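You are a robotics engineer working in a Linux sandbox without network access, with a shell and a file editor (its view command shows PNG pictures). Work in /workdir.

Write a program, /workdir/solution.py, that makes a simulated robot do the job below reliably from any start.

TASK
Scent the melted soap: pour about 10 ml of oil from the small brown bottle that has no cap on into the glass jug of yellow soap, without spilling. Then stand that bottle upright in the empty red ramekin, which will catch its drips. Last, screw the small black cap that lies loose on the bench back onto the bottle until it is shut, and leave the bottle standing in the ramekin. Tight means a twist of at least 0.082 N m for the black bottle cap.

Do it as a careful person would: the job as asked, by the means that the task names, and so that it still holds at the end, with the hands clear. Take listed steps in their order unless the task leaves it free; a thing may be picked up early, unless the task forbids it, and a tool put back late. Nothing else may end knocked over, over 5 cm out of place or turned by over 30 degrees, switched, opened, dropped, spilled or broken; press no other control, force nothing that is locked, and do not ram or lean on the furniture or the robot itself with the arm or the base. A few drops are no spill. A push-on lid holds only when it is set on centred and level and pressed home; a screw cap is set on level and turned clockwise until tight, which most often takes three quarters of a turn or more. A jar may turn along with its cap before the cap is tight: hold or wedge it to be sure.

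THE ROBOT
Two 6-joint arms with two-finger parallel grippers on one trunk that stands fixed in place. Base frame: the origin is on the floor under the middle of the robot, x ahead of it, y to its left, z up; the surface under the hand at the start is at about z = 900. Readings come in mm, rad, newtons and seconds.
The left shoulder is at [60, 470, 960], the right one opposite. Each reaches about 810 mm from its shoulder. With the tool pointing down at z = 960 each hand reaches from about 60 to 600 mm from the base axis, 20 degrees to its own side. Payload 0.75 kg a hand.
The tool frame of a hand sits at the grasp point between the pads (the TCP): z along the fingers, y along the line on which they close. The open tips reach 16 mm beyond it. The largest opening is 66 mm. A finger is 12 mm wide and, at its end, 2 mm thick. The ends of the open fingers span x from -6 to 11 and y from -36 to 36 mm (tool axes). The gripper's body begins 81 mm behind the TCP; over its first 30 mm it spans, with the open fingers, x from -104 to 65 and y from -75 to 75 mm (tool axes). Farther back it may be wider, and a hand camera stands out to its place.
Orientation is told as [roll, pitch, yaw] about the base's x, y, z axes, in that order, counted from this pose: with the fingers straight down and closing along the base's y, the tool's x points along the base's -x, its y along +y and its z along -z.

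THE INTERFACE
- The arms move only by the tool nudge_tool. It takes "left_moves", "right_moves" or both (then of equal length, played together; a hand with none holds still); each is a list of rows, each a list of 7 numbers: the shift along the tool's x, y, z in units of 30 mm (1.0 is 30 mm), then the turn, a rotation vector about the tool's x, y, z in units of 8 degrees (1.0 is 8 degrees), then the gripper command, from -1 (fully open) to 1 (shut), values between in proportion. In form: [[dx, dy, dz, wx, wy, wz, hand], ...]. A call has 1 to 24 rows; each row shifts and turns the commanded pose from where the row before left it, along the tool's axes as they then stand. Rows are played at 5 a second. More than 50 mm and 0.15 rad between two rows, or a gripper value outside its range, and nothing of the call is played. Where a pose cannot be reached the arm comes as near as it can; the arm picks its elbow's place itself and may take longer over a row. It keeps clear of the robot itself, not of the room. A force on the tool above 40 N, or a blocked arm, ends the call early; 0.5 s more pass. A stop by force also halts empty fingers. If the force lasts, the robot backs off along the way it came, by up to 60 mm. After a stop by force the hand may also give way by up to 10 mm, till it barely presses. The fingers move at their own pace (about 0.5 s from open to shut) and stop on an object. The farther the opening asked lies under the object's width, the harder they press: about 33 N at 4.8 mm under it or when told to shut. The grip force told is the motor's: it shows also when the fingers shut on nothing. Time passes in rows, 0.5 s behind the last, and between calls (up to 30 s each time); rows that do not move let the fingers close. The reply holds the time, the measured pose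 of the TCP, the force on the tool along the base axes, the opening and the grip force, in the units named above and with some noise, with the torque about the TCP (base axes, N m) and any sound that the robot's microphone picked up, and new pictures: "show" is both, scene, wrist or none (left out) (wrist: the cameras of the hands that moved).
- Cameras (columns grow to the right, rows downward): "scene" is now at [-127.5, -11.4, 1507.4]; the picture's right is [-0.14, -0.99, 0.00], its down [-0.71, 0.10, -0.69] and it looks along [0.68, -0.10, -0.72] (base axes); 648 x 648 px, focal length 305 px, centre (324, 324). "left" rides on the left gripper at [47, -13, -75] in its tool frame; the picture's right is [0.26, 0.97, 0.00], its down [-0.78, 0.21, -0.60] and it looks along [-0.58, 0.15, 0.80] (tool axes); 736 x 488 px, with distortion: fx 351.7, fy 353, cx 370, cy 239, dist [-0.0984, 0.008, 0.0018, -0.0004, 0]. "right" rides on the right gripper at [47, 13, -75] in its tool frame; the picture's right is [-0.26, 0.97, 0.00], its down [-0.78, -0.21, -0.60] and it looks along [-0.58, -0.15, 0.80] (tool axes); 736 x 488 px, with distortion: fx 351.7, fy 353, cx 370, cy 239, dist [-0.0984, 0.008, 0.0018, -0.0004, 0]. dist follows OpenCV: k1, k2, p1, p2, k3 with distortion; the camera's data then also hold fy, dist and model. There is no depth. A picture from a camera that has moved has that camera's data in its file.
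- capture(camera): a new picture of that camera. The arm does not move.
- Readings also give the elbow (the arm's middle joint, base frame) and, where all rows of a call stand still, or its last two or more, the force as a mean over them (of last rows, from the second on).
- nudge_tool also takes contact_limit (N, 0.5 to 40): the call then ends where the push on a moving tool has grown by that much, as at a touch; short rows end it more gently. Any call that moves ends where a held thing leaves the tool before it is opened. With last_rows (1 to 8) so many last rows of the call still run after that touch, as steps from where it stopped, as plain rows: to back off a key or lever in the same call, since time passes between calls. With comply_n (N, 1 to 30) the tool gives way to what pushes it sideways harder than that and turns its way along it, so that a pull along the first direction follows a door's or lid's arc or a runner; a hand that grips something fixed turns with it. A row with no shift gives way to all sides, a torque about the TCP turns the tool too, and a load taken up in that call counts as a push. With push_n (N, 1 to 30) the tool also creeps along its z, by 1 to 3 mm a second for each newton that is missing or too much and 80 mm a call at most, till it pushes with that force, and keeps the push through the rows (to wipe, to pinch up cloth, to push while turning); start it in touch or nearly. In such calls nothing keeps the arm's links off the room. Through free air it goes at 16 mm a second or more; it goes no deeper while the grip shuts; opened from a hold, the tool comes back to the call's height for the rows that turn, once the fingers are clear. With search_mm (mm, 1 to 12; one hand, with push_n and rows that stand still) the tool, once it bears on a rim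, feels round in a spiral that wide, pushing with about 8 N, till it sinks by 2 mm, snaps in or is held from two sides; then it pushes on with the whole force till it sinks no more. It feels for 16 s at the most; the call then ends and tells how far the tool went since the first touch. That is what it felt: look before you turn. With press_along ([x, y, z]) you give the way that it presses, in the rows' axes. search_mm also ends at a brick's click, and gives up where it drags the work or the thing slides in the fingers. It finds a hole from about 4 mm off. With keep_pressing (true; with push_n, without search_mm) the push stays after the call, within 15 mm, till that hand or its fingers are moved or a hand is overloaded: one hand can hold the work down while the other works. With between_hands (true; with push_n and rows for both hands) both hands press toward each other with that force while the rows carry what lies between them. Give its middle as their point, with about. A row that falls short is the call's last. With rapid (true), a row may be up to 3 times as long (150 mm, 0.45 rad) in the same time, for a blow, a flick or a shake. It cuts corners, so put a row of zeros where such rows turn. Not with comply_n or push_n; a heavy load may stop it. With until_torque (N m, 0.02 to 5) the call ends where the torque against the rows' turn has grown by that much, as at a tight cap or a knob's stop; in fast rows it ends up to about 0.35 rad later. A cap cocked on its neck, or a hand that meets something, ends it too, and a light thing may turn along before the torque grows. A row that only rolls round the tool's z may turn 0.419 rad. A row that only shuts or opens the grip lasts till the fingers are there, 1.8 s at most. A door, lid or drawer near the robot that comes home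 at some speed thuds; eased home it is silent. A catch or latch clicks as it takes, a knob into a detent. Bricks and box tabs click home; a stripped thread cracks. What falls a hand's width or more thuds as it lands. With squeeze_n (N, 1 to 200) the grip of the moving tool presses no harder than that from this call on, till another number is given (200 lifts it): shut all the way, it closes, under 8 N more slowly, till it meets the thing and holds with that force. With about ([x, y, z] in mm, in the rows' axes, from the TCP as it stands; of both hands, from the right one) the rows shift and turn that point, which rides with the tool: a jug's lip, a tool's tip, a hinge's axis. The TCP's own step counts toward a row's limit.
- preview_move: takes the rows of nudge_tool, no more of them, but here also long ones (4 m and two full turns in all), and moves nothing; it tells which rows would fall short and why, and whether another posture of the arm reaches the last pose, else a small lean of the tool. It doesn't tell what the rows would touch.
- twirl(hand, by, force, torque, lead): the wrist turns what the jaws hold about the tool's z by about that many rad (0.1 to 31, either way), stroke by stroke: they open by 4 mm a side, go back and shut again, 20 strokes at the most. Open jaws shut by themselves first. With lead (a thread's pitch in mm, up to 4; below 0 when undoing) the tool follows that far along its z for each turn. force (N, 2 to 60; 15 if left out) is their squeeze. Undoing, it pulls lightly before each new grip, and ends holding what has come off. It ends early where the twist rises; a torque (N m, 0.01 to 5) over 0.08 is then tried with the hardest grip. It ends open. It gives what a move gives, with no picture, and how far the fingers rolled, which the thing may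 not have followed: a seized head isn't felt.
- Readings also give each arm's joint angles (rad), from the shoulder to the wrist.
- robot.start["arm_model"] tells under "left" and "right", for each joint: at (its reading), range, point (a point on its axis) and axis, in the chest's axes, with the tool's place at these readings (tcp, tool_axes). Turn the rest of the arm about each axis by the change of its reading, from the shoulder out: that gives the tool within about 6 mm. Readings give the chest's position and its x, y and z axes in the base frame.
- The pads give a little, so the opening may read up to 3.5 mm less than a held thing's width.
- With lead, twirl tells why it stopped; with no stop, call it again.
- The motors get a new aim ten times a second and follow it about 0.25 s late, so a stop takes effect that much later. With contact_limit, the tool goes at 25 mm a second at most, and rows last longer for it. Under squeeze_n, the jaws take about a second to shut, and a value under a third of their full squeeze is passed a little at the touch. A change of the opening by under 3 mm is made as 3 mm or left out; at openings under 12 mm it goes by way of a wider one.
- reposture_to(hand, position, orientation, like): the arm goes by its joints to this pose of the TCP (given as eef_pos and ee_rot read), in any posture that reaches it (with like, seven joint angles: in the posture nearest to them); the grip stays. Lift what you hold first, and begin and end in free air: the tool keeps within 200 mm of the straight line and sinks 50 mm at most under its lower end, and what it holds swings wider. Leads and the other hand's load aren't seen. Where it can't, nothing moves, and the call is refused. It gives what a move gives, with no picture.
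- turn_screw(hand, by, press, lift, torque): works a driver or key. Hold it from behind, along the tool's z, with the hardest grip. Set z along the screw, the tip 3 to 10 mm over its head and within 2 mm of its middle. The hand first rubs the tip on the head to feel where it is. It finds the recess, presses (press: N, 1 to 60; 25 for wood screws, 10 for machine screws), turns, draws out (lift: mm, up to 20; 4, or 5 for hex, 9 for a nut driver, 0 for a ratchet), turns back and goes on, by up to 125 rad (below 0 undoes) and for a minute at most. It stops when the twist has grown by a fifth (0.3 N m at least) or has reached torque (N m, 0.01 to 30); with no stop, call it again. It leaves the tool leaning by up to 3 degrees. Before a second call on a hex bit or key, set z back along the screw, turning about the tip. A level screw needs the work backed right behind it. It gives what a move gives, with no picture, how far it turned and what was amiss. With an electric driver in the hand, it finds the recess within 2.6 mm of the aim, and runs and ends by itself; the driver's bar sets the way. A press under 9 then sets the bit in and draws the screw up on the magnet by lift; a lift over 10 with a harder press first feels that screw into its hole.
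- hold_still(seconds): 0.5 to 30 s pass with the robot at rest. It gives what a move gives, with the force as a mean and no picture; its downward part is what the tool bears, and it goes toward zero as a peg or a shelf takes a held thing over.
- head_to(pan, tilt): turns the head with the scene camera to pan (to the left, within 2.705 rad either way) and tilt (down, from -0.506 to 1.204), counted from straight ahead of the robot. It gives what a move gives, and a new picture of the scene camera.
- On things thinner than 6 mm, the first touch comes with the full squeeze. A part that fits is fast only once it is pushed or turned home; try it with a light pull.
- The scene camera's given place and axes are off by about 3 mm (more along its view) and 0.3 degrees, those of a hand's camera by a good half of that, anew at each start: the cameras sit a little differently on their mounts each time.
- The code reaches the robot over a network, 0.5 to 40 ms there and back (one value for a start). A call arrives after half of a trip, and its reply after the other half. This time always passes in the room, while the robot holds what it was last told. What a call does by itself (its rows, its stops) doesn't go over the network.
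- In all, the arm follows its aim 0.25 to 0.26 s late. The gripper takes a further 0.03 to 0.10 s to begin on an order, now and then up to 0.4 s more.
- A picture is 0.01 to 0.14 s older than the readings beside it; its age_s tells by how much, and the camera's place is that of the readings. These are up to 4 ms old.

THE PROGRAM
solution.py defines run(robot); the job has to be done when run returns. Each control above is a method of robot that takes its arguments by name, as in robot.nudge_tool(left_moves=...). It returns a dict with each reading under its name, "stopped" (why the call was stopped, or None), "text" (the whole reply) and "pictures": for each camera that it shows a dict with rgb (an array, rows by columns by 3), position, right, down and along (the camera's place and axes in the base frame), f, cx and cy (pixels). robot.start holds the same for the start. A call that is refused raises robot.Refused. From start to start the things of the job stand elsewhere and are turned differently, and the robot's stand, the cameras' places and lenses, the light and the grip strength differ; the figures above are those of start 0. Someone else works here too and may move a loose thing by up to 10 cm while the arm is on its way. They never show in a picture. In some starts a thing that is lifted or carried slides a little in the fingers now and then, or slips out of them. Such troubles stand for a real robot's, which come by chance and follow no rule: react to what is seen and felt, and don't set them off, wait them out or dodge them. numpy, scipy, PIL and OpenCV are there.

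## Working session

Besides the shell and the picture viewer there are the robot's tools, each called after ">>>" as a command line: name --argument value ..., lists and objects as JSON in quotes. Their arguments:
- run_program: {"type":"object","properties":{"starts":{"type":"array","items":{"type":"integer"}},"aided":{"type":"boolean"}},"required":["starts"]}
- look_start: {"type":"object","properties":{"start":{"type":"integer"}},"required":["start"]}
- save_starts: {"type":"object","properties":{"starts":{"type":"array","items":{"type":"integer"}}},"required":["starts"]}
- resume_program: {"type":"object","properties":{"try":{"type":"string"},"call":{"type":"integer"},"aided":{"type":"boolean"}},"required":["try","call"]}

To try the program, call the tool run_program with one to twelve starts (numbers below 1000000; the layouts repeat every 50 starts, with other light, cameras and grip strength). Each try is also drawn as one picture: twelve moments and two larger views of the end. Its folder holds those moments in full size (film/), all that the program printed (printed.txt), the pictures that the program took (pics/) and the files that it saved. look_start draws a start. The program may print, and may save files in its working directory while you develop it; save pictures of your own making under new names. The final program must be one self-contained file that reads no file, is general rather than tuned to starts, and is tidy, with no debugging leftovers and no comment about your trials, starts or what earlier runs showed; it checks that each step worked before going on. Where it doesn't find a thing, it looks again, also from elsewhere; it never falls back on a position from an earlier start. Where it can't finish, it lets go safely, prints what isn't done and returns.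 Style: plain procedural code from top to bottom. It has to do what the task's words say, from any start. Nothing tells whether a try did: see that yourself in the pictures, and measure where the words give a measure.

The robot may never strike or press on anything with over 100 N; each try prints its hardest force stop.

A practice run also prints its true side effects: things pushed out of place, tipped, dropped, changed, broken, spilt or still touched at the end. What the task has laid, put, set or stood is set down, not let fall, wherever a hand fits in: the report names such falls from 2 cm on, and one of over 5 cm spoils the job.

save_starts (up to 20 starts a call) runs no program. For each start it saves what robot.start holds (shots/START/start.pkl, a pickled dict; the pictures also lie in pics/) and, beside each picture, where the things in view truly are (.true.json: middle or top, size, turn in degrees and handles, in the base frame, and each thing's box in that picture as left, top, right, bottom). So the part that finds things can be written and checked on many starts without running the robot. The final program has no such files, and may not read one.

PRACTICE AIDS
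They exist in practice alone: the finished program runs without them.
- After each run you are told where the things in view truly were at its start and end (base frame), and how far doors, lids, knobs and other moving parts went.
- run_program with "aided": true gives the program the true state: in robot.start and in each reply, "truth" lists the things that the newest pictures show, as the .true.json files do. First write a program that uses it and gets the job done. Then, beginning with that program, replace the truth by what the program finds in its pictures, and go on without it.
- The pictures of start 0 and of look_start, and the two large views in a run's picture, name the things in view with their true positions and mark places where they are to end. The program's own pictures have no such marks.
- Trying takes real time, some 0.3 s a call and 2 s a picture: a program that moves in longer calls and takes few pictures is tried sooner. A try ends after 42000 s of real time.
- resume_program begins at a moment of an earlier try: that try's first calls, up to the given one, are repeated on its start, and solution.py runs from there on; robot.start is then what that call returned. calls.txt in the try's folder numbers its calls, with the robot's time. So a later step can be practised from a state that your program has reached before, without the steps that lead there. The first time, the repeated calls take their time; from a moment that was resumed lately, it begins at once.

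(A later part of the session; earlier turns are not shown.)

View /workdir/m.png

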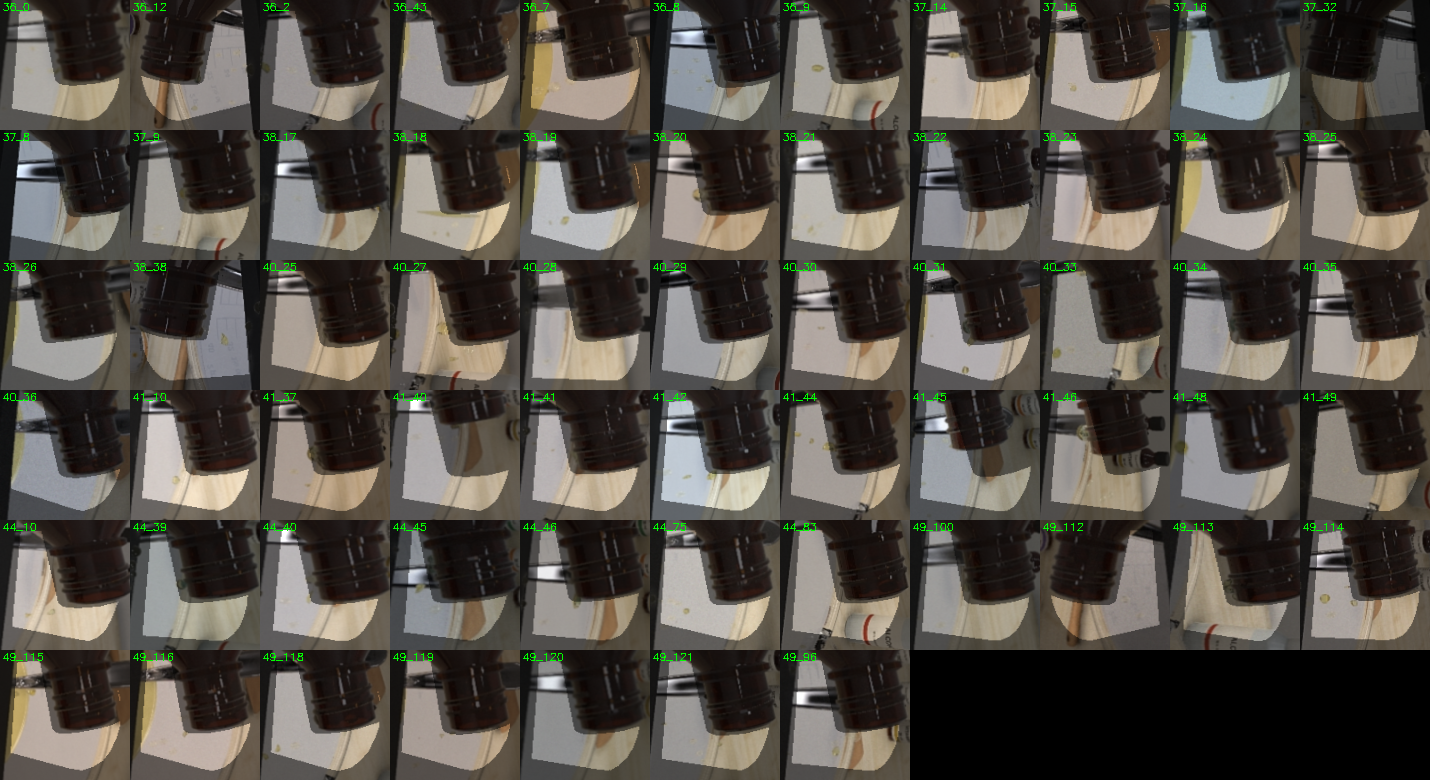

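>>> run_program --starts '[133,138,139,140,141,142,143,144,145,146,147,148]' --aided true

```text
start 133: the program ran to its end; ended at 359 s after 346 calls; force stops 0; side effects: none; picture: runs/052_start133/film.png
truly, at the start (base frame, mm): lemongrass oil bottle middle [566.0, -132.0, 939.0], turned -51.0 degrees; glass measuring jug middle [720.0, -180.0, 954.0], turned 113.0 degrees; ramekin middle [487.0, 7.0, 923.0], turned -48.0 degrees; microwave time dial middle [636.0, 505.0, 1046.0], turned to 0.0 degrees (shut 0.0, open 330.0); microwave start button middle [648.0, 484.0, 946.0], slid to -0.0 (shut 0.0, open 2.0); microwave stop button middle [643.0, 528.0, 946.0], slid to -0.0 (shut 0.0, open 2.0); microwave door middle [636.0, 736.0, 1041.0], turned to 0.0 degrees (shut 0.0, open 100.0)
truly, at the end (base frame, mm): lemongrass oil bottle middle [491.0, 9.0, 947.0], turned -34.0 degrees; glass measuring jug middle [720.0, -180.0, 954.0], turned 113.0 degrees; ramekin middle [487.0, 7.0, 923.0], turned -41.0 degrees; microwave time dial middle [636.0, 505.0, 1046.0], turned to 0.0 degrees (shut 0.0, open 330.0); microwave start button middle [648.0, 484.0, 946.0], slid to -0.0 (shut 0.0, open 2.0); microwave stop button middle [643.0, 528.0, 946.0], slid to -0.0 (shut 0.0, open 2.0); microwave door middle [636.0, 736.0, 1041.0], turned to 0.0 degrees (shut 0.0, open 100.0); soap mould middle [684.0, -442.0, 914.0], turned -84.0 degrees
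truly, parts that move: microwave time dial turns from 0 (shut) to 330 (open) degrees: 0 at the start, 0 to 0 on the way, 0 at the end; microwave start button slides from 0 (shut) to 2 (open) mm: -0 at the start, -0 to -0 on the way, -0 at the end; microwave stop button slides from 0 (shut) to 2 (open) mm: -0 at the start, -0 to -0 on the way, -0 at the end; microwave door turns from 0 (shut) to 100 (open) degrees: 0 at the start, 0 to 0 on the way, 0 at the end; kitchen scale tare button slides from 0 (shut) to 2 (open) mm: -0 at the start, -0 to -0 on the way, -0 at the end; spray button slides from 0 (shut) to 6 (open) mm: -0 at the start, -0 to -0 on the way, -0 at the end
   poured 28 89.1 89.4 71.0 oil bottle@110 [ 711. -127. 1066.] y166 t88 z1044
   closed 0.0 true [ -1.    4.  -12.3] t8/8 dyaw115
Done: the soap is scented and the shut bottle stands in the ramekin.

start 138: the program ran to its end; ended at 357 s after 338 calls; force stops 0; side effects: none; picture: runs/052_start138/film.png
truly, at the start (base frame, mm): lemongrass oil bottle middle [508.0, 106.0, 939.0], turned -108.0 degrees; glass measuring jug middle [711.0, 125.0, 954.0], turned 113.0 degrees; ramekin middle [447.0, 300.0, 923.0], turned -30.0 degrees
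truly, at the end (base frame, mm): lemongrass oil bottle middle [440.0, 298.0, 947.0], turned -93.0 degrees; glass measuring jug middle [711.0, 125.0, 954.0], turned 113.0 degrees; ramekin middle [446.0, 301.0, 923.0], turned -21.0 degrees; black bottle cap middle [440.0, 298.0, 982.0], turned 126.0 degrees; kitchen scale middle [646.0, 574.0, 909.0], turned -83.0 degrees
truly, parts that move: spray button slides from 0 (shut) to 6 (open) mm: -0 at the start, -0 to -0 on the way, -0 at the end; kitchen scale tare button slides from 0 (shut) to 2 (open) mm: -0 at the start, -0 to -0 on the way, -0 at the end; on key of the thermometer slides from 0 (shut) to 2 (open) mm: -0 at the start, -0 to -0 on the way, -0 at the end
   poured 27 89.0 89.1 71.0 oil bottle@111 [ 698.  103. 1066.] y15 t89 z1041
   closed -1.0 true [  0.    1.  -12.3] t2/2 dyaw-140
Done: the soap is scented and the shut bottle stands in the ramekin.

start 139: the program ran to its end; ended at 378 s after 372 calls; force stops 0; side effects: none; picture: runs/052_start139/film.png
truly, at the start (base frame, mm): lemongrass oil bottle middle [548.0, -255.0, 939.0], turned 4.0 degrees; glass measuring jug middle [704.0, -139.0, 954.0], turned 111.0 degrees; ramekin middle [455.0, 92.0, 923.0], turned -35.0 degrees; microwave time dial middle [639.0, 548.0, 1046.0], turned to 0.0 degrees (shut 0.0, open 330.0); microwave start button middle [650.0, 527.0, 946.0], slid to -0.0 (shut 0.0, open 2.0); microwave stop button middle [647.0, 571.0, 946.0], slid to -0.0 (shut 0.0, open 2.0)
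truly, at the end (base frame, mm): lemongrass oil bottle middle [448.0, 95.0, 947.0], turned 35.0 degrees; glass measuring jug middle [704.0, -139.0, 954.0], turned 111.0 degrees; ramekin middle [448.0, 85.0, 923.0], turned -26.0 degrees; microwave time dial middle [639.0, 548.0, 1046.0], turned to 0.0 degrees (shut 0.0, open 330.0); microwave start button middle [650.0, 527.0, 946.0], slid to -0.0 (shut 0.0, open 2.0); microwave stop button middle [647.0, 571.0, 946.0], slid to -0.0 (shut 0.0, open 2.0); soap mould middle [659.0, -400.0, 914.0], turned -85.0 degrees; black bottle cap middle [448.0, 95.0, 982.0], turned 108.0 degrees; soap mould middle [670.0, -525.0, 914.0], turned -85.0 degrees
truly, parts that move: microwave time dial turns from 0 (shut) to 330 (open) degrees: 0 at the start, 0 to 0 on the way, 0 at the end; microwave start button slides from 0 (shut) to 2 (open) mm: -0 at the start, -0 to -0 on the way, -0 at the end; microwave stop button slides from 0 (shut) to 2 (open) mm: -0 at the start, -0 to -0 on the way, -0 at the end; kitchen scale tare button slides from 0 (shut) to 2 (open) mm: -0 at the start, -0 to -0 on the way, -0 at the end; spray button slides from 0 (shut) to 6 (open) mm: -0 at the start, -0 to -0 on the way, -0 at the end; on key of the thermometer slides from 0 (shut) to 2 (open) mm: -0 at the start, -0 to -0 on the way, -0 at the end
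   poured 27 89.0 89.2 75.0 oil bottle@110 [ 689.  -86. 1064.] y-17 t88 z1040
   closed -1.0 true [  0.    2.  -12.3] t3/3 dyaw74
Done: the soap is scented and the shut bottle stands in the ramekin.

start 140: the program ran to its end; ended at 355 s after 331 calls; force stops 0; side effects: none; picture: runs/052_start140/film.png
truly, at the start (base frame, mm): lemongrass oil bottle middle [373.0, 53.0, 939.0], turned 48.0 degrees; glass measuring jug middle [644.0, -60.0, 954.0], turned 108.0 degrees; ramekin middle [433.0, 168.0, 923.0], turned 117.0 degrees; microwave time dial middle [614.0, 630.0, 1046.0], turned to 0.0 degrees (shut 0.0, open 330.0); soap mould middle [591.0, -443.0, 914.0], turned -88.0 degrees; soap mould middle [587.0, -318.0, 914.0], turned -88.0 degrees; kitchen scale middle [619.0, 394.0, 909.0], turned -88.0 degrees; microwave start button middle [624.0, 608.0, 946.0], slid to -0.0 (shut 0.0, open 2.0); microwave stop button middle [622.0, 652.0, 946.0], slid to -0.0 (shut 0.0, open 2.0); black bottle cap middle [527.0, -175.0, 908.0], turned -88.0 degrees
truly, at the end (base frame, mm): lemongrass oil bottle middle [441.0, 182.0, 947.0], turned 73.0 degrees; glass measuring jug middle [644.0, -60.0, 954.0], turned 108.0 degrees; ramekin middle [437.0, 172.0, 923.0], turned 129.0 degrees; black bottle cap middle [441.0, 182.0, 982.0], turned 87.0 degrees; microwave time dial middle [614.0, 630.0, 1046.0], turned to 0.0 degrees (shut 0.0, open 330.0); soap mould middle [591.0, -443.0, 914.0], turned -88.0 degrees; soap mould middle [587.0, -318.0, 914.0], turned -88.0 degrees; kitchen scale middle [619.0, 394.0, 909.0], turned -88.0 degrees; microwave start button middle [624.0, 608.0, 946.0], slid to -0.0 (shut 0.0, open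 2.0); microwave stop button middle [622.0, 652.0, 946.0], slid to -0.0 (shut 0.0, open 2.0)
truly, parts that move: microwave time dial turns from 0 (shut) to 330 (open) degrees: 0 at the start, 0 to 0 on the way, 0 at the end; microwave start button slides from 0 (shut) to 2 (open) mm: -0 at the start, -0 to -0 on the way, -0 at the end; microwave stop button slides from 0 (shut) to 2 (open) mm: -0 at the start, -0 to -0 on the way, -0 at the end; kitchen scale tare button slides from 0 (shut) to 2 (open) mm: -0 at the start, -0 to -0 on the way, -0 at the end; spray button slides from 0 (shut) to 6 (open) mm: -0 at the start, -0 to -0 on the way, -0 at the end
   poured 23 88.1 87.6 71.0 oil bottle@103 [ 625.  -12. 1062.] y-8 t88 z1037
   closed -1.0 true [ -1.    0.  -12.3] t2/2 dyaw14
Done: the soap is scented and the shut bottle stands in the ramekin.

start 141: the program ran to its end; ended at 369 s after 349 calls; force stops 0; side effects: none; picture: runs/052_start141/film.png
truly, at the start (base frame, mm): lemongrass oil bottle middle [351.0, 37.0, 939.0], turned -160.0 degrees; glass measuring jug middle [638.0, -61.0, 954.0], turned 109.0 degrees; ramekin middle [396.0, 231.0, 923.0], turned 30.0 degrees; kitchen scale tare button middle [525.0, 333.0, 919.0], slid to -0.0 (shut 0.0, open 2.0); microwave time dial middle [600.0, 628.0, 1046.0], turned to 0.0 degrees (shut 0.0, open 330.0); soap mould middle [589.0, -445.0, 914.0], turned -88.0 degrees; microwave start button middle [610.0, 607.0, 946.0], slid to -0.0 (shut 0.0, open 2.0); kitchen scale middle [608.0, 392.0, 909.0], turned -88.0 degrees; soap mould middle [584.0, -320.0, 914.0], turned -88.0 degrees; microwave stop button middle [609.0, 651.0, 946.0], slid to -0.0 (shut 0.0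, open 2.0); black bottle cap middle [523.0, -177.0, 908.0], turned -88.0 degrees
truly, at the end (base frame, mm): lemongrass oil bottle middle [392.0, 242.0, 947.0], turned -134.0 degrees; glass measuring jug middle [638.0, -61.0, 954.0], turned 109.0 degrees; ramekin middle [390.0, 237.0, 923.0], turned 38.0 degrees; black bottle cap middle [392.0, 242.0, 982.0], turned 125.0 degrees; microwave time dial middle [600.0, 628.0, 1046.0], turned to 0.0 degrees (shut 0.0, open 330.0); soap mould middle [589.0, -445.0, 914.0], turned -88.0 degrees; microwave start button middle [610.0, 607.0, 946.0], slid to -0.0 (shut 0.0, open 2.0); kitchen scale middle [608.0, 392.0, 909.0], turned -88.0 degrees; soap mould middle [584.0, -320.0, 914.0], turned -88.0 degrees; microwave stop button middle [609.0, 651.0, 946.0], slid to -0.0 (shut 0.0, open 2.0)
truly, parts that move: kitchen scale tare button slides from 0 (shut) to 2 (open) mm: -0 at the start, -0 to -0 on the way, -0 at the end; microwave time dial turns from 0 (shut) to 330 (open) degrees: 0 at the start, 0 to 0 on the way, 0 at the end; microwave start button slides from 0 (shut) to 2 (open) mm: -0 at the start, -0 to -0 on the way, -0 at the end; microwave stop button slides from 0 (shut) to 2 (open) mm: -0 at the start, -0 to -0 on the way, -0 at the end; spray button slides from 0 (shut) to 6 (open) mm: -0 at the start, -0 to -0 on the way, -0 at the end
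   poured 20 88.7 88.5 68.0 oil bottle@101 [ 628.   -9. 1068.] y170 t89 z1045
   !119 ["left hand out of reach, approached as far as the arm can: row 2 (row 2: the arm can't take that pose from this posture; short by 12.0 mm and 0.017 rad)"]
   !miss slide_ramekin a finger came down on the ramekin's rim
   closed 0.0 true [ -1.    3.  -12.3] t5/5 dyaw-102
Done: the soap is scented and the shut bottle stands in the ramekin.

start 142: the program ran to its end; ended at 349 s after 340 calls; force stops 0; side effects: none; picture: runs/052_start142/film.png
truly, at the start (base frame, mm): lemongrass oil bottle middle [434.0, 81.0, 939.0], turned -17.0 degrees; glass measuring jug middle [624.0, -50.0, 954.0], turned 106.0 degrees; ramekin middle [549.0, 144.0, 923.0], turned -96.0 degrees; kitchen scale tare button middle [532.0, 350.0, 919.0], slid to -0.0 (shut 0.0, open 2.0); soap mould middle [554.0, -430.0, 914.0], turned -91.0 degrees; microwave time dial middle [624.0, 640.0, 1046.0], turned to 0.0 degrees (shut 0.0, open 330.0); soap mould middle [556.0, -305.0, 914.0], turned -91.0 degrees; kitchen scale middle [619.0, 404.0, 909.0], turned -91.0 degrees; microwave start button middle [633.0, 618.0, 946.0], slid to -0.0 (shut 0.0, open 2.0); soap mould middle [654.0, -431.0, 914.0], turned -91.0 degrees; microwave stop button middle [633.0, 662.0, 946.0], slid to -0.0 (shut 0.0, open 2.0); black bottle cap middle [502.0, -160.0, 908.0], turned -91.0 degrees
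truly, at the end (base frame, mm): lemongrass oil bottle middle [546.0, 158.0, 947.0], turned 11.0 degrees; glass measuring jug middle [624.0, -50.0, 954.0], turned 106.0 degrees; ramekin middle [549.0, 149.0, 923.0], turned -80.0 degrees; soap mould middle [554.0, -430.0, 914.0], turned -91.0 degrees; microwave time dial middle [624.0, 640.0, 1046.0], turned to 0.0 degrees (shut 0.0, open 330.0); soap mould middle [556.0, -305.0, 914.0], turned -91.0 degrees; kitchen scale middle [619.0, 404.0, 909.0], turned -91.0 degrees; microwave start button middle [633.0, 618.0, 946.0], slid to -0.0 (shut 0.0, open 2.0); black bottle cap middle [546.0, 158.0, 982.0], turned 83.0 degrees; soap mould middle [654.0, -431.0, 914.0], turned -91.0 degrees; microwave stop button middle [633.0, 662.0, 946.0], slid to -0.0 (shut 0.0, open 2.0)
truly, parts that move: kitchen scale tare button slides from 0 (shut) to 2 (open) mm: -0 at the start, -0 to -0 on the way, -0 at the end; microwave time dial turns from 0 (shut) to 330 (open) degrees: 0 at the start, 0 to 0 on the way, 0 at the end; microwave start button slides from 0 (shut) to 2 (open) mm: -0 at the start, -0 to -0 on the way, -0 at the end; microwave stop button slides from 0 (shut) to 2 (open) mm: -0 at the start, -0 to -0 on the way, -0 at the end; spray button slides from 0 (shut) to 6 (open) mm: -0 at the start, -0 to -0 on the way, -0 at the end; on key of the thermometer slides from 0 (shut) to 2 (open) mm: -0 at the start, -0 to -0 on the way, -0 at the end
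   poured 30 90.2 89.7 68.0 oil bottle@115 [ 608.    9. 1063.] y-175 t88 z1042
   closed -1.0 true [ -1.    1.  -12.3] t3/3 dyaw72
Done: the soap is scented and the shut bottle stands in the ramekin.

start 143: the program ran to its end; ended at 319 s after 303 calls; force stops 0; side effects: none; picture: runs/052_start143/film.png
truly, at the start (base frame, mm): lemongrass oil bottle middle [365.0, -149.0, 939.0], turned 128.0 degrees; glass measuring jug middle [667.0, -273.0, 954.0], turned 101.0 degrees; ramekin middle [606.0, -67.0, 923.0], turned 67.0 degrees; black bottle cap middle [537.0, -373.0, 908.0], turned -95.0 degrees; microwave time dial middle [724.0, 415.0, 1046.0], turned to 0.0 degrees (shut 0.0, open 330.0)
truly, at the end (base frame, mm): lemongrass oil bottle middle [595.0, -61.0, 947.0], turned 96.0 degrees; glass measuring jug middle [667.0, -273.0, 954.0], turned 101.0 degrees; ramekin middle [599.0, -63.0, 923.0], turned 58.0 degrees; soap mould middle [578.0, -522.0, 914.0], turned -95.0 degrees; soap mould middle [566.0, -647.0, 914.0], turned -95.0 degrees; microwave time dial middle [724.0, 415.0, 1046.0], turned to 0.0 degrees (shut 0.0, open 330.0); soap mould middle [678.0, -532.0, 914.0], turned -95.0 degrees
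truly, parts that move: microwave time dial turns from 0 (shut) to 330 (open) degrees: 0 at the start, 0 to 0 on the way, 0 at the end; kitchen scale tare button slides from 0 (shut) to 2 (open) mm: -0 at the start, -0 to -0 on the way, -0 at the end; spray button slides from 0 (shut) to 6 (open) mm: -0 at the start, -0 to -0 on the way, -0 at the end
   poured 21 89.9 90.0 58.0 oil bottle@110 [ 670. -211. 1066.] y-28 t89 z1042
   closed -2.0 true [ -1.    0.  -12.3] t2/2 dyaw-56
Done: the soap is scented and the shut bottle stands in the ramekin.

start 144: the program ran to its end; ended at 61 s after 40 calls; force stops 0; side effects: lemongrass oil tipped; spilled 11 ml or g; something was spilt; picture: runs/052_start144/film.png
truly, at the start (base frame, mm): lemongrass oil bottle middle [412.0, -149.0, 939.0], turned -103.0 degrees; glass measuring jug middle [691.0, -180.0, 954.0], turned 111.0 degrees; ramekin middle [556.0, 73.0, 923.0], turned 64.0 degrees; microwave time dial middle [630.0, 508.0, 1046.0], turned to 0.0 degrees (shut 0.0, open 330.0); microwave start button middle [640.0, 487.0, 946.0], slid to -0.0 (shut 0.0, open 2.0); microwave stop button middle [637.0, 531.0, 946.0], slid to -0.0 (shut 0.0, open 2.0); black bottle cap middle [580.0, -300.0, 908.0], turned -86.0 degrees; microwave door middle [637.0, 739.0, 1041.0], turned to 0.0 degrees (shut 0.0, open 100.0)
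truly, at the end (base frame, mm): lemongrass oil bottle middle [466.0, -138.0, 916.0], turned -81.0 degrees; glass measuring jug middle [691.0, -180.0, 954.0], turned 111.0 degrees; ramekin middle [556.0, 73.0, 923.0], turned 64.0 degrees; microwave time dial middle [630.0, 508.0, 1046.0], turned to 0.0 degrees (shut 0.0, open 330.0); microwave start button middle [640.0, 487.0, 946.0], slid to -0.0 (shut 0.0, open 2.0); microwave stop button middle [637.0, 531.0, 946.0], slid to -0.0 (shut 0.0, open 2.0); black bottle cap middle [580.0, -300.0, 908.0], turned -86.0 degrees; soap mould middle [646.0, -440.0, 914.0], turned -86.0 degrees; kitchen scale tare button middle [564.0, 210.0, 919.0], slid to -0.0 (shut 0.0, open 2.0); soap mould middle [655.0, -565.0, 914.0], turned -86.0 degrees; microwave door middle [637.0, 739.0, 1041.0], turned to 0.0 degrees (shut 0.0, open 100.0)
truly, parts that move: microwave time dial turns from 0 (shut) to 330 (open) degrees: 0 at the start, 0 to 0 on the way, 0 at the end; microwave start button slides from 0 (shut) to 2 (open) mm: -0 at the start, -0 to -0 on the way, -0 at the end; microwave stop button slides from 0 (shut) to 2 (open) mm: -0 at the start, -0 to -0 on the way, -0 at the end; microwave door turns from 0 (shut) to 100 (open) degrees: 0 at the start, 0 to 0 on the way, 0 at the end; kitchen scale tare button slides from 0 (shut) to 2 (open) mm: -0 at the start, -0 to -0 on the way, -0 at the end; spray button slides from 0 (shut) to 6 (open) mm: -0 at the start, -0 to -0 on the way, -0 at the end
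   !18 ['heard: thud', 'stopped in row 5 (right hand): the held thing left the tool; the commanded pose is now the measured one']
   !miss pour stopped in row 5 (right hand): the held thing left the tool; the commanded pose is now the measured one
Not done: pouring the oil; standing the bottle in the ramekin; screwing the cap on; leaving the ramekin in its place with the bottle upright. Reason: the open bottle is not seen standing anywhere on t

start 145: the program ran to its end; ended at 365 s after 346 calls; force stops 0; side effects: none; picture: runs/052_start145/film.png
truly, at the start (base frame, mm): lemongrass oil bottle middle [383.0, -14.0, 939.0], turned 169.0 degrees; glass measuring jug middle [625.0, -53.0, 954.0], turned 107.0 degrees; ramekin middle [423.0, 244.0, 923.0], turned -21.0 degrees; soap mould middle [565.0, -435.0, 914.0], turned -89.0 degrees; microwave time dial middle [607.0, 637.0, 1046.0], turned to 0.0 degrees (shut 0.0, open 330.0); soap mould middle [563.0, -310.0, 914.0], turned -89.0 degrees; kitchen scale middle [608.0, 401.0, 909.0], turned -89.0 degrees; microwave start button middle [616.0, 615.0, 946.0], slid to -0.0 (shut 0.0, open 2.0); microwave stop button middle [616.0, 659.0, 946.0], slid to -0.0 (shut 0.0, open 2.0); black bottle cap middle [506.0, -166.0, 908.0], turned -89.0 degrees; soap mould middle [665.0, -433.0, 914.0], turned -89.0 degrees
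truly, at the end (base frame, mm): lemongrass oil bottle middle [422.0, 252.0, 947.0], turned -167.0 degrees; glass measuring jug middle [625.0, -53.0, 954.0], turned 107.0 degrees; ramekin middle [422.0, 248.0, 923.0], turned -4.0 degrees; black bottle cap middle [422.0, 252.0, 982.0], turned 74.0 degrees; soap mould middle [565.0, -435.0, 914.0], turned -89.0 degrees; microwave time dial middle [607.0, 637.0, 1046.0], turned to 0.0 degrees (shut 0.0, open 330.0); soap mould middle [563.0, -310.0, 914.0], turned -89.0 degrees; kitchen scale middle [608.0, 401.0, 909.0], turned -89.0 degrees; microwave start button middle [616.0, 615.0, 946.0], slid to -0.0 (shut 0.0, open 2.0); microwave stop button middle [616.0, 659.0, 946.0], slid to -0.0 (shut 0.0, open 2.0); soap mould middle [665.0, -433.0, 914.0], turned -89.0 degrees
truly, parts that move: microwave time dial turns from 0 (shut) to 330 (open) degrees: 0 at the start, 0 to 0 on the way, 0 at the end; microwave start button slides from 0 (shut) to 2 (open) mm: -0 at the start, -0 to -0 on the way, -0 at the end; microwave stop button slides from 0 (shut) to 2 (open) mm: -0 at the start, -0 to -0 on the way, -0 at the end; kitchen scale tare button slides from 0 (shut) to 2 (open) mm: -0 at the start, -0 to -0 on the way, -0 at the end; spray button slides from 0 (shut) to 6 (open) mm: -0 at the start, -0 to -0 on the way, -0 at the end
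   poured 21 91.0 90.6 66.0 oil bottle@115 [ 615.    1. 1061.] y-9 t90 z1041
   closed 1.0 true [ -1.    3.  -13.3] t5/5 dyaw-120
Done: the soap is scented and the shut bottle stands in the ramekin.

start 146: the program ran to its end; ended at 351 s after 340 calls; force stops 0; side effects: none; picture: runs/052_start146/film.png
truly, at the start (base frame, mm): lemongrass oil bottle middle [456.0, -67.0, 939.0], turned 46.0 degrees; glass measuring jug middle [652.0, -69.0, 954.0], turned 102.0 degrees; ramekin middle [412.0, 55.0, 923.0], turned 64.0 degrees; black bottle cap middle [522.0, -170.0, 908.0], turned -95.0 degrees; kitchen scale tare button middle [589.0, 336.0, 919.0], slid to -0.0 (shut 0.0, open 2.0); soap mould middle [565.0, -319.0, 914.0], turned -95.0 degrees; microwave time dial middle [701.0, 619.0, 1046.0], turned to 0.0 degrees (shut 0.0, open 330.0)
truly, at the end (base frame, mm): lemongrass oil bottle middle [420.0, 72.0, 947.0], turned 58.0 degrees; glass measuring jug middle [652.0, -69.0, 954.0], turned 102.0 degrees; ramekin middle [411.0, 55.0, 923.0], turned 63.0 degrees; soap mould middle [554.0, -444.0, 914.0], turned -95.0 degrees; soap mould middle [565.0, -319.0, 914.0], turned -95.0 degrees; soap mould middle [654.0, -452.0, 914.0], turned -95.0 degrees; microwave time dial middle [701.0, 619.0, 1046.0], turned to 0.0 degrees (shut 0.0, open 330.0); black bottle cap middle [420.0, 72.0, 982.0], turned 80.0 degrees
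truly, parts that move: kitchen scale tare button slides from 0 (shut) to 2 (open) mm: -0 at the start, -0 to -0 on the way, -0 at the end; microwave time dial turns from 0 (shut) to 330 (open) degrees: 0 at the start, 0 to 0 on the way, 0 at the end; spray button slides from 0 (shut) to 6 (open) mm: -0 at the start, -0 to -0 on the way, -0 at the end
   poured 27 89.1 89.1 71.0 oil bottle@110 [ 640.  -14. 1064.] y-10 t88 z1040
   closed 0.0 true [ -1.    1.  -12.3] t2/2 dyaw22
Done: the soap is scented and the shut bottle stands in the ramekin.

start 147: the program ran to its end; ended at 350 s after 321 calls; force stops 0; side effects: none; picture: runs/052_start147/film.png
truly, at the start (base frame, mm): lemongrass oil bottle middle [463.0, 123.0, 939.0], turned 134.0 degrees; glass measuring jug middle [658.0, 142.0, 954.0], turned 103.0 degrees; ramekin middle [407.0, 286.0, 923.0], turned 141.0 degrees; black bottle cap middle [531.0, 38.0, 908.0], turned -93.0 degrees; soap mould middle [570.0, -235.0, 914.0], turned -93.0 degrees; label card middle [525.0, -763.0, 911.0], turned -90.0 degrees
truly, at the end (base frame, mm): lemongrass oil bottle middle [402.0, 288.0, 947.0], turned 161.0 degrees; glass measuring jug middle [658.0, 142.0, 954.0], turned 103.0 degrees; ramekin middle [408.0, 291.0, 923.0], turned 156.0 degrees; black bottle cap middle [402.0, 288.0, 982.0], turned 113.0 degrees; soap mould middle [570.0, -235.0, 914.0], turned -93.0 degrees; label card middle [525.0, -763.0, 911.0], turned -90.0 degrees
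truly, parts that move: spray button slides from 0 (shut) to 6 (open) mm: -0 at the start, -0 to -0 on the way, -0 at the end; kitchen scale tare button slides from 0 (shut) to 2 (open) mm: -0 at the start, -0 to -0 on the way, -0 at the end; on key of the thermometer slides from 0 (shut) to 2 (open) mm: -0 at the start, -0 to -0 on the way, -0 at the end
   poured 27 86.5 86.8 60.0 oil bottle@96 [ 654.  119. 1070.] y-161 t88 z1046
   closed -1.0 true [ -1.    0.  -13.3] t1/1 dyaw-48
Done: the soap is scented and the shut bottle stands in the ramekin.

start 148: the program ran to its end; ended at 360 s after 340 calls; force stops 0; side effects: none; picture: runs/052_start148/film.png
truly, at the start (base frame, mm): lemongrass oil bottle middle [385.0, -207.0, 939.0], turned -56.0 degrees; glass measuring jug middle [663.0, -123.0, 954.0], turned 108.0 degrees; ramekin middle [456.0, 99.0, 923.0], turned -42.0 degrees; microwave time dial middle [642.0, 567.0, 1046.0], turned to 0.0 degrees (shut 0.0, open 330.0); black bottle cap middle [545.0, -237.0, 908.0], turned -89.0 degrees; microwave start button middle [651.0, 545.0, 946.0], slid to -0.0 (shut 0.0, open 2.0); microwave stop button middle [650.0, 589.0, 946.0], slid to -0.0 (shut 0.0, open 2.0); soap mould middle [603.0, -381.0, 914.0], turned -89.0 degrees; kitchen scale middle [644.0, 330.0, 909.0], turned -89.0 degrees
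truly, at the end (base frame, mm): lemongrass oil bottle middle [460.0, 110.0, 947.0], turned -33.0 degrees; glass measuring jug middle [663.0, -123.0, 954.0], turned 108.0 degrees; ramekin middle [459.0, 102.0, 923.0], turned -39.0 degrees; microwave time dial middle [642.0, 567.0, 1046.0], turned to 0.0 degrees (shut 0.0, open 330.0); soap mould middle [605.0, -506.0, 914.0], turned -89.0 degrees; soap mould middle [603.0, -381.0, 914.0], turned -89.0 degrees; microwave start button middle [651.0, 545.0, 946.0], slid to -0.0 (shut 0.0, open 2.0); microwave stop button middle [650.0, 589.0, 946.0], slid to -0.0 (shut 0.0, open 2.0); black bottle cap middle [460.0, 110.0, 982.0], turned 80.0 degrees; kitchen scale middle [644.0, 330.0, 909.0], turned -89.0 degrees
truly, parts that move: microwave time dial turns from 0 (shut) to 330 (open) degrees: 0 at the start, 0 to 0 on the way, 0 at the end; microwave start button slides from 0 (shut) to 2 (open) mm: -0 at the start, -0 to -0 on the way, -0 at the end; microwave stop button slides from 0 (shut) to 2 (open) mm: -0 at the start, -0 to -0 on the way, -0 at the end; kitchen scale tare button slides from 0 (shut) to 2 (open) mm: -0 at the start, -0 to -0 on the way, -0 at the end; spray button slides from 0 (shut) to 6 (open) mm: -0 at the start, -0 to -0 on the way, -0 at the end
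   poured 26 88.9 88.7 65.0 oil bottle@110 [ 660.  -67. 1065.] y168 t88 z1041
   closed -1.0 true [ -2.    2.  -12.3] t3/3 dyaw114
Done: the soap is scented and the shut bottle stands in the ramekin.
```

```bash
cd /workdir && grep -n "STEADY" src/*.py && cat fin.sh && wc -l src/*.py
```

```text
src/c_job.py:213:STEADY_DROPS, STEADY_ML = 20, 5.7
src/c_job.py:351:        state["poured"] = before + STEADY_ML * min(drops / STEADY_DROPS, 1)
src/c_job.py:352:        if drops >= STEADY_DROPS or state["poured"] >= DOSE:
src/c_job.py:356:    tilt -= TIP_STEP * max(drops - STEADY_DROPS, 0) / new
#!/bin/bash
# final build: the sources without their development lines
cd /workdir; cat src/a_see.py src/b_move.py src/c_job.py | grep -vE "^\s*(print\('   |T\(\)|keep\()" > ${1:-solution.py}
python -m py_compile ${1:-solution.py}; python -m pyflakes ${1:-solution.py} 2>/dev/null; awk 'length>120{print FILENAME": "FNR" long"}' ${1:-solution.py}; wc -l ${1:-solution.py}; grep -n "print(" ${1:-solution.py}
  219 src/a_see.py
  332 src/b_move.py
  719 src/c_job.py
  278 src/c_old.py
    1 src/nopour.py
   18 src/p1.py
    5 src/p10.py
    9 src/p11.py
    3 src/p12.py
   13 src/p2.py
   24 src/p3.py
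   13 src/p4.py
   14 src/p5.py
    6 src/p6.py
    8 src/p7.py
   12 src/p8.py
    4 src/p9.py
   83 src/z_dbg.py
 1761 total
```

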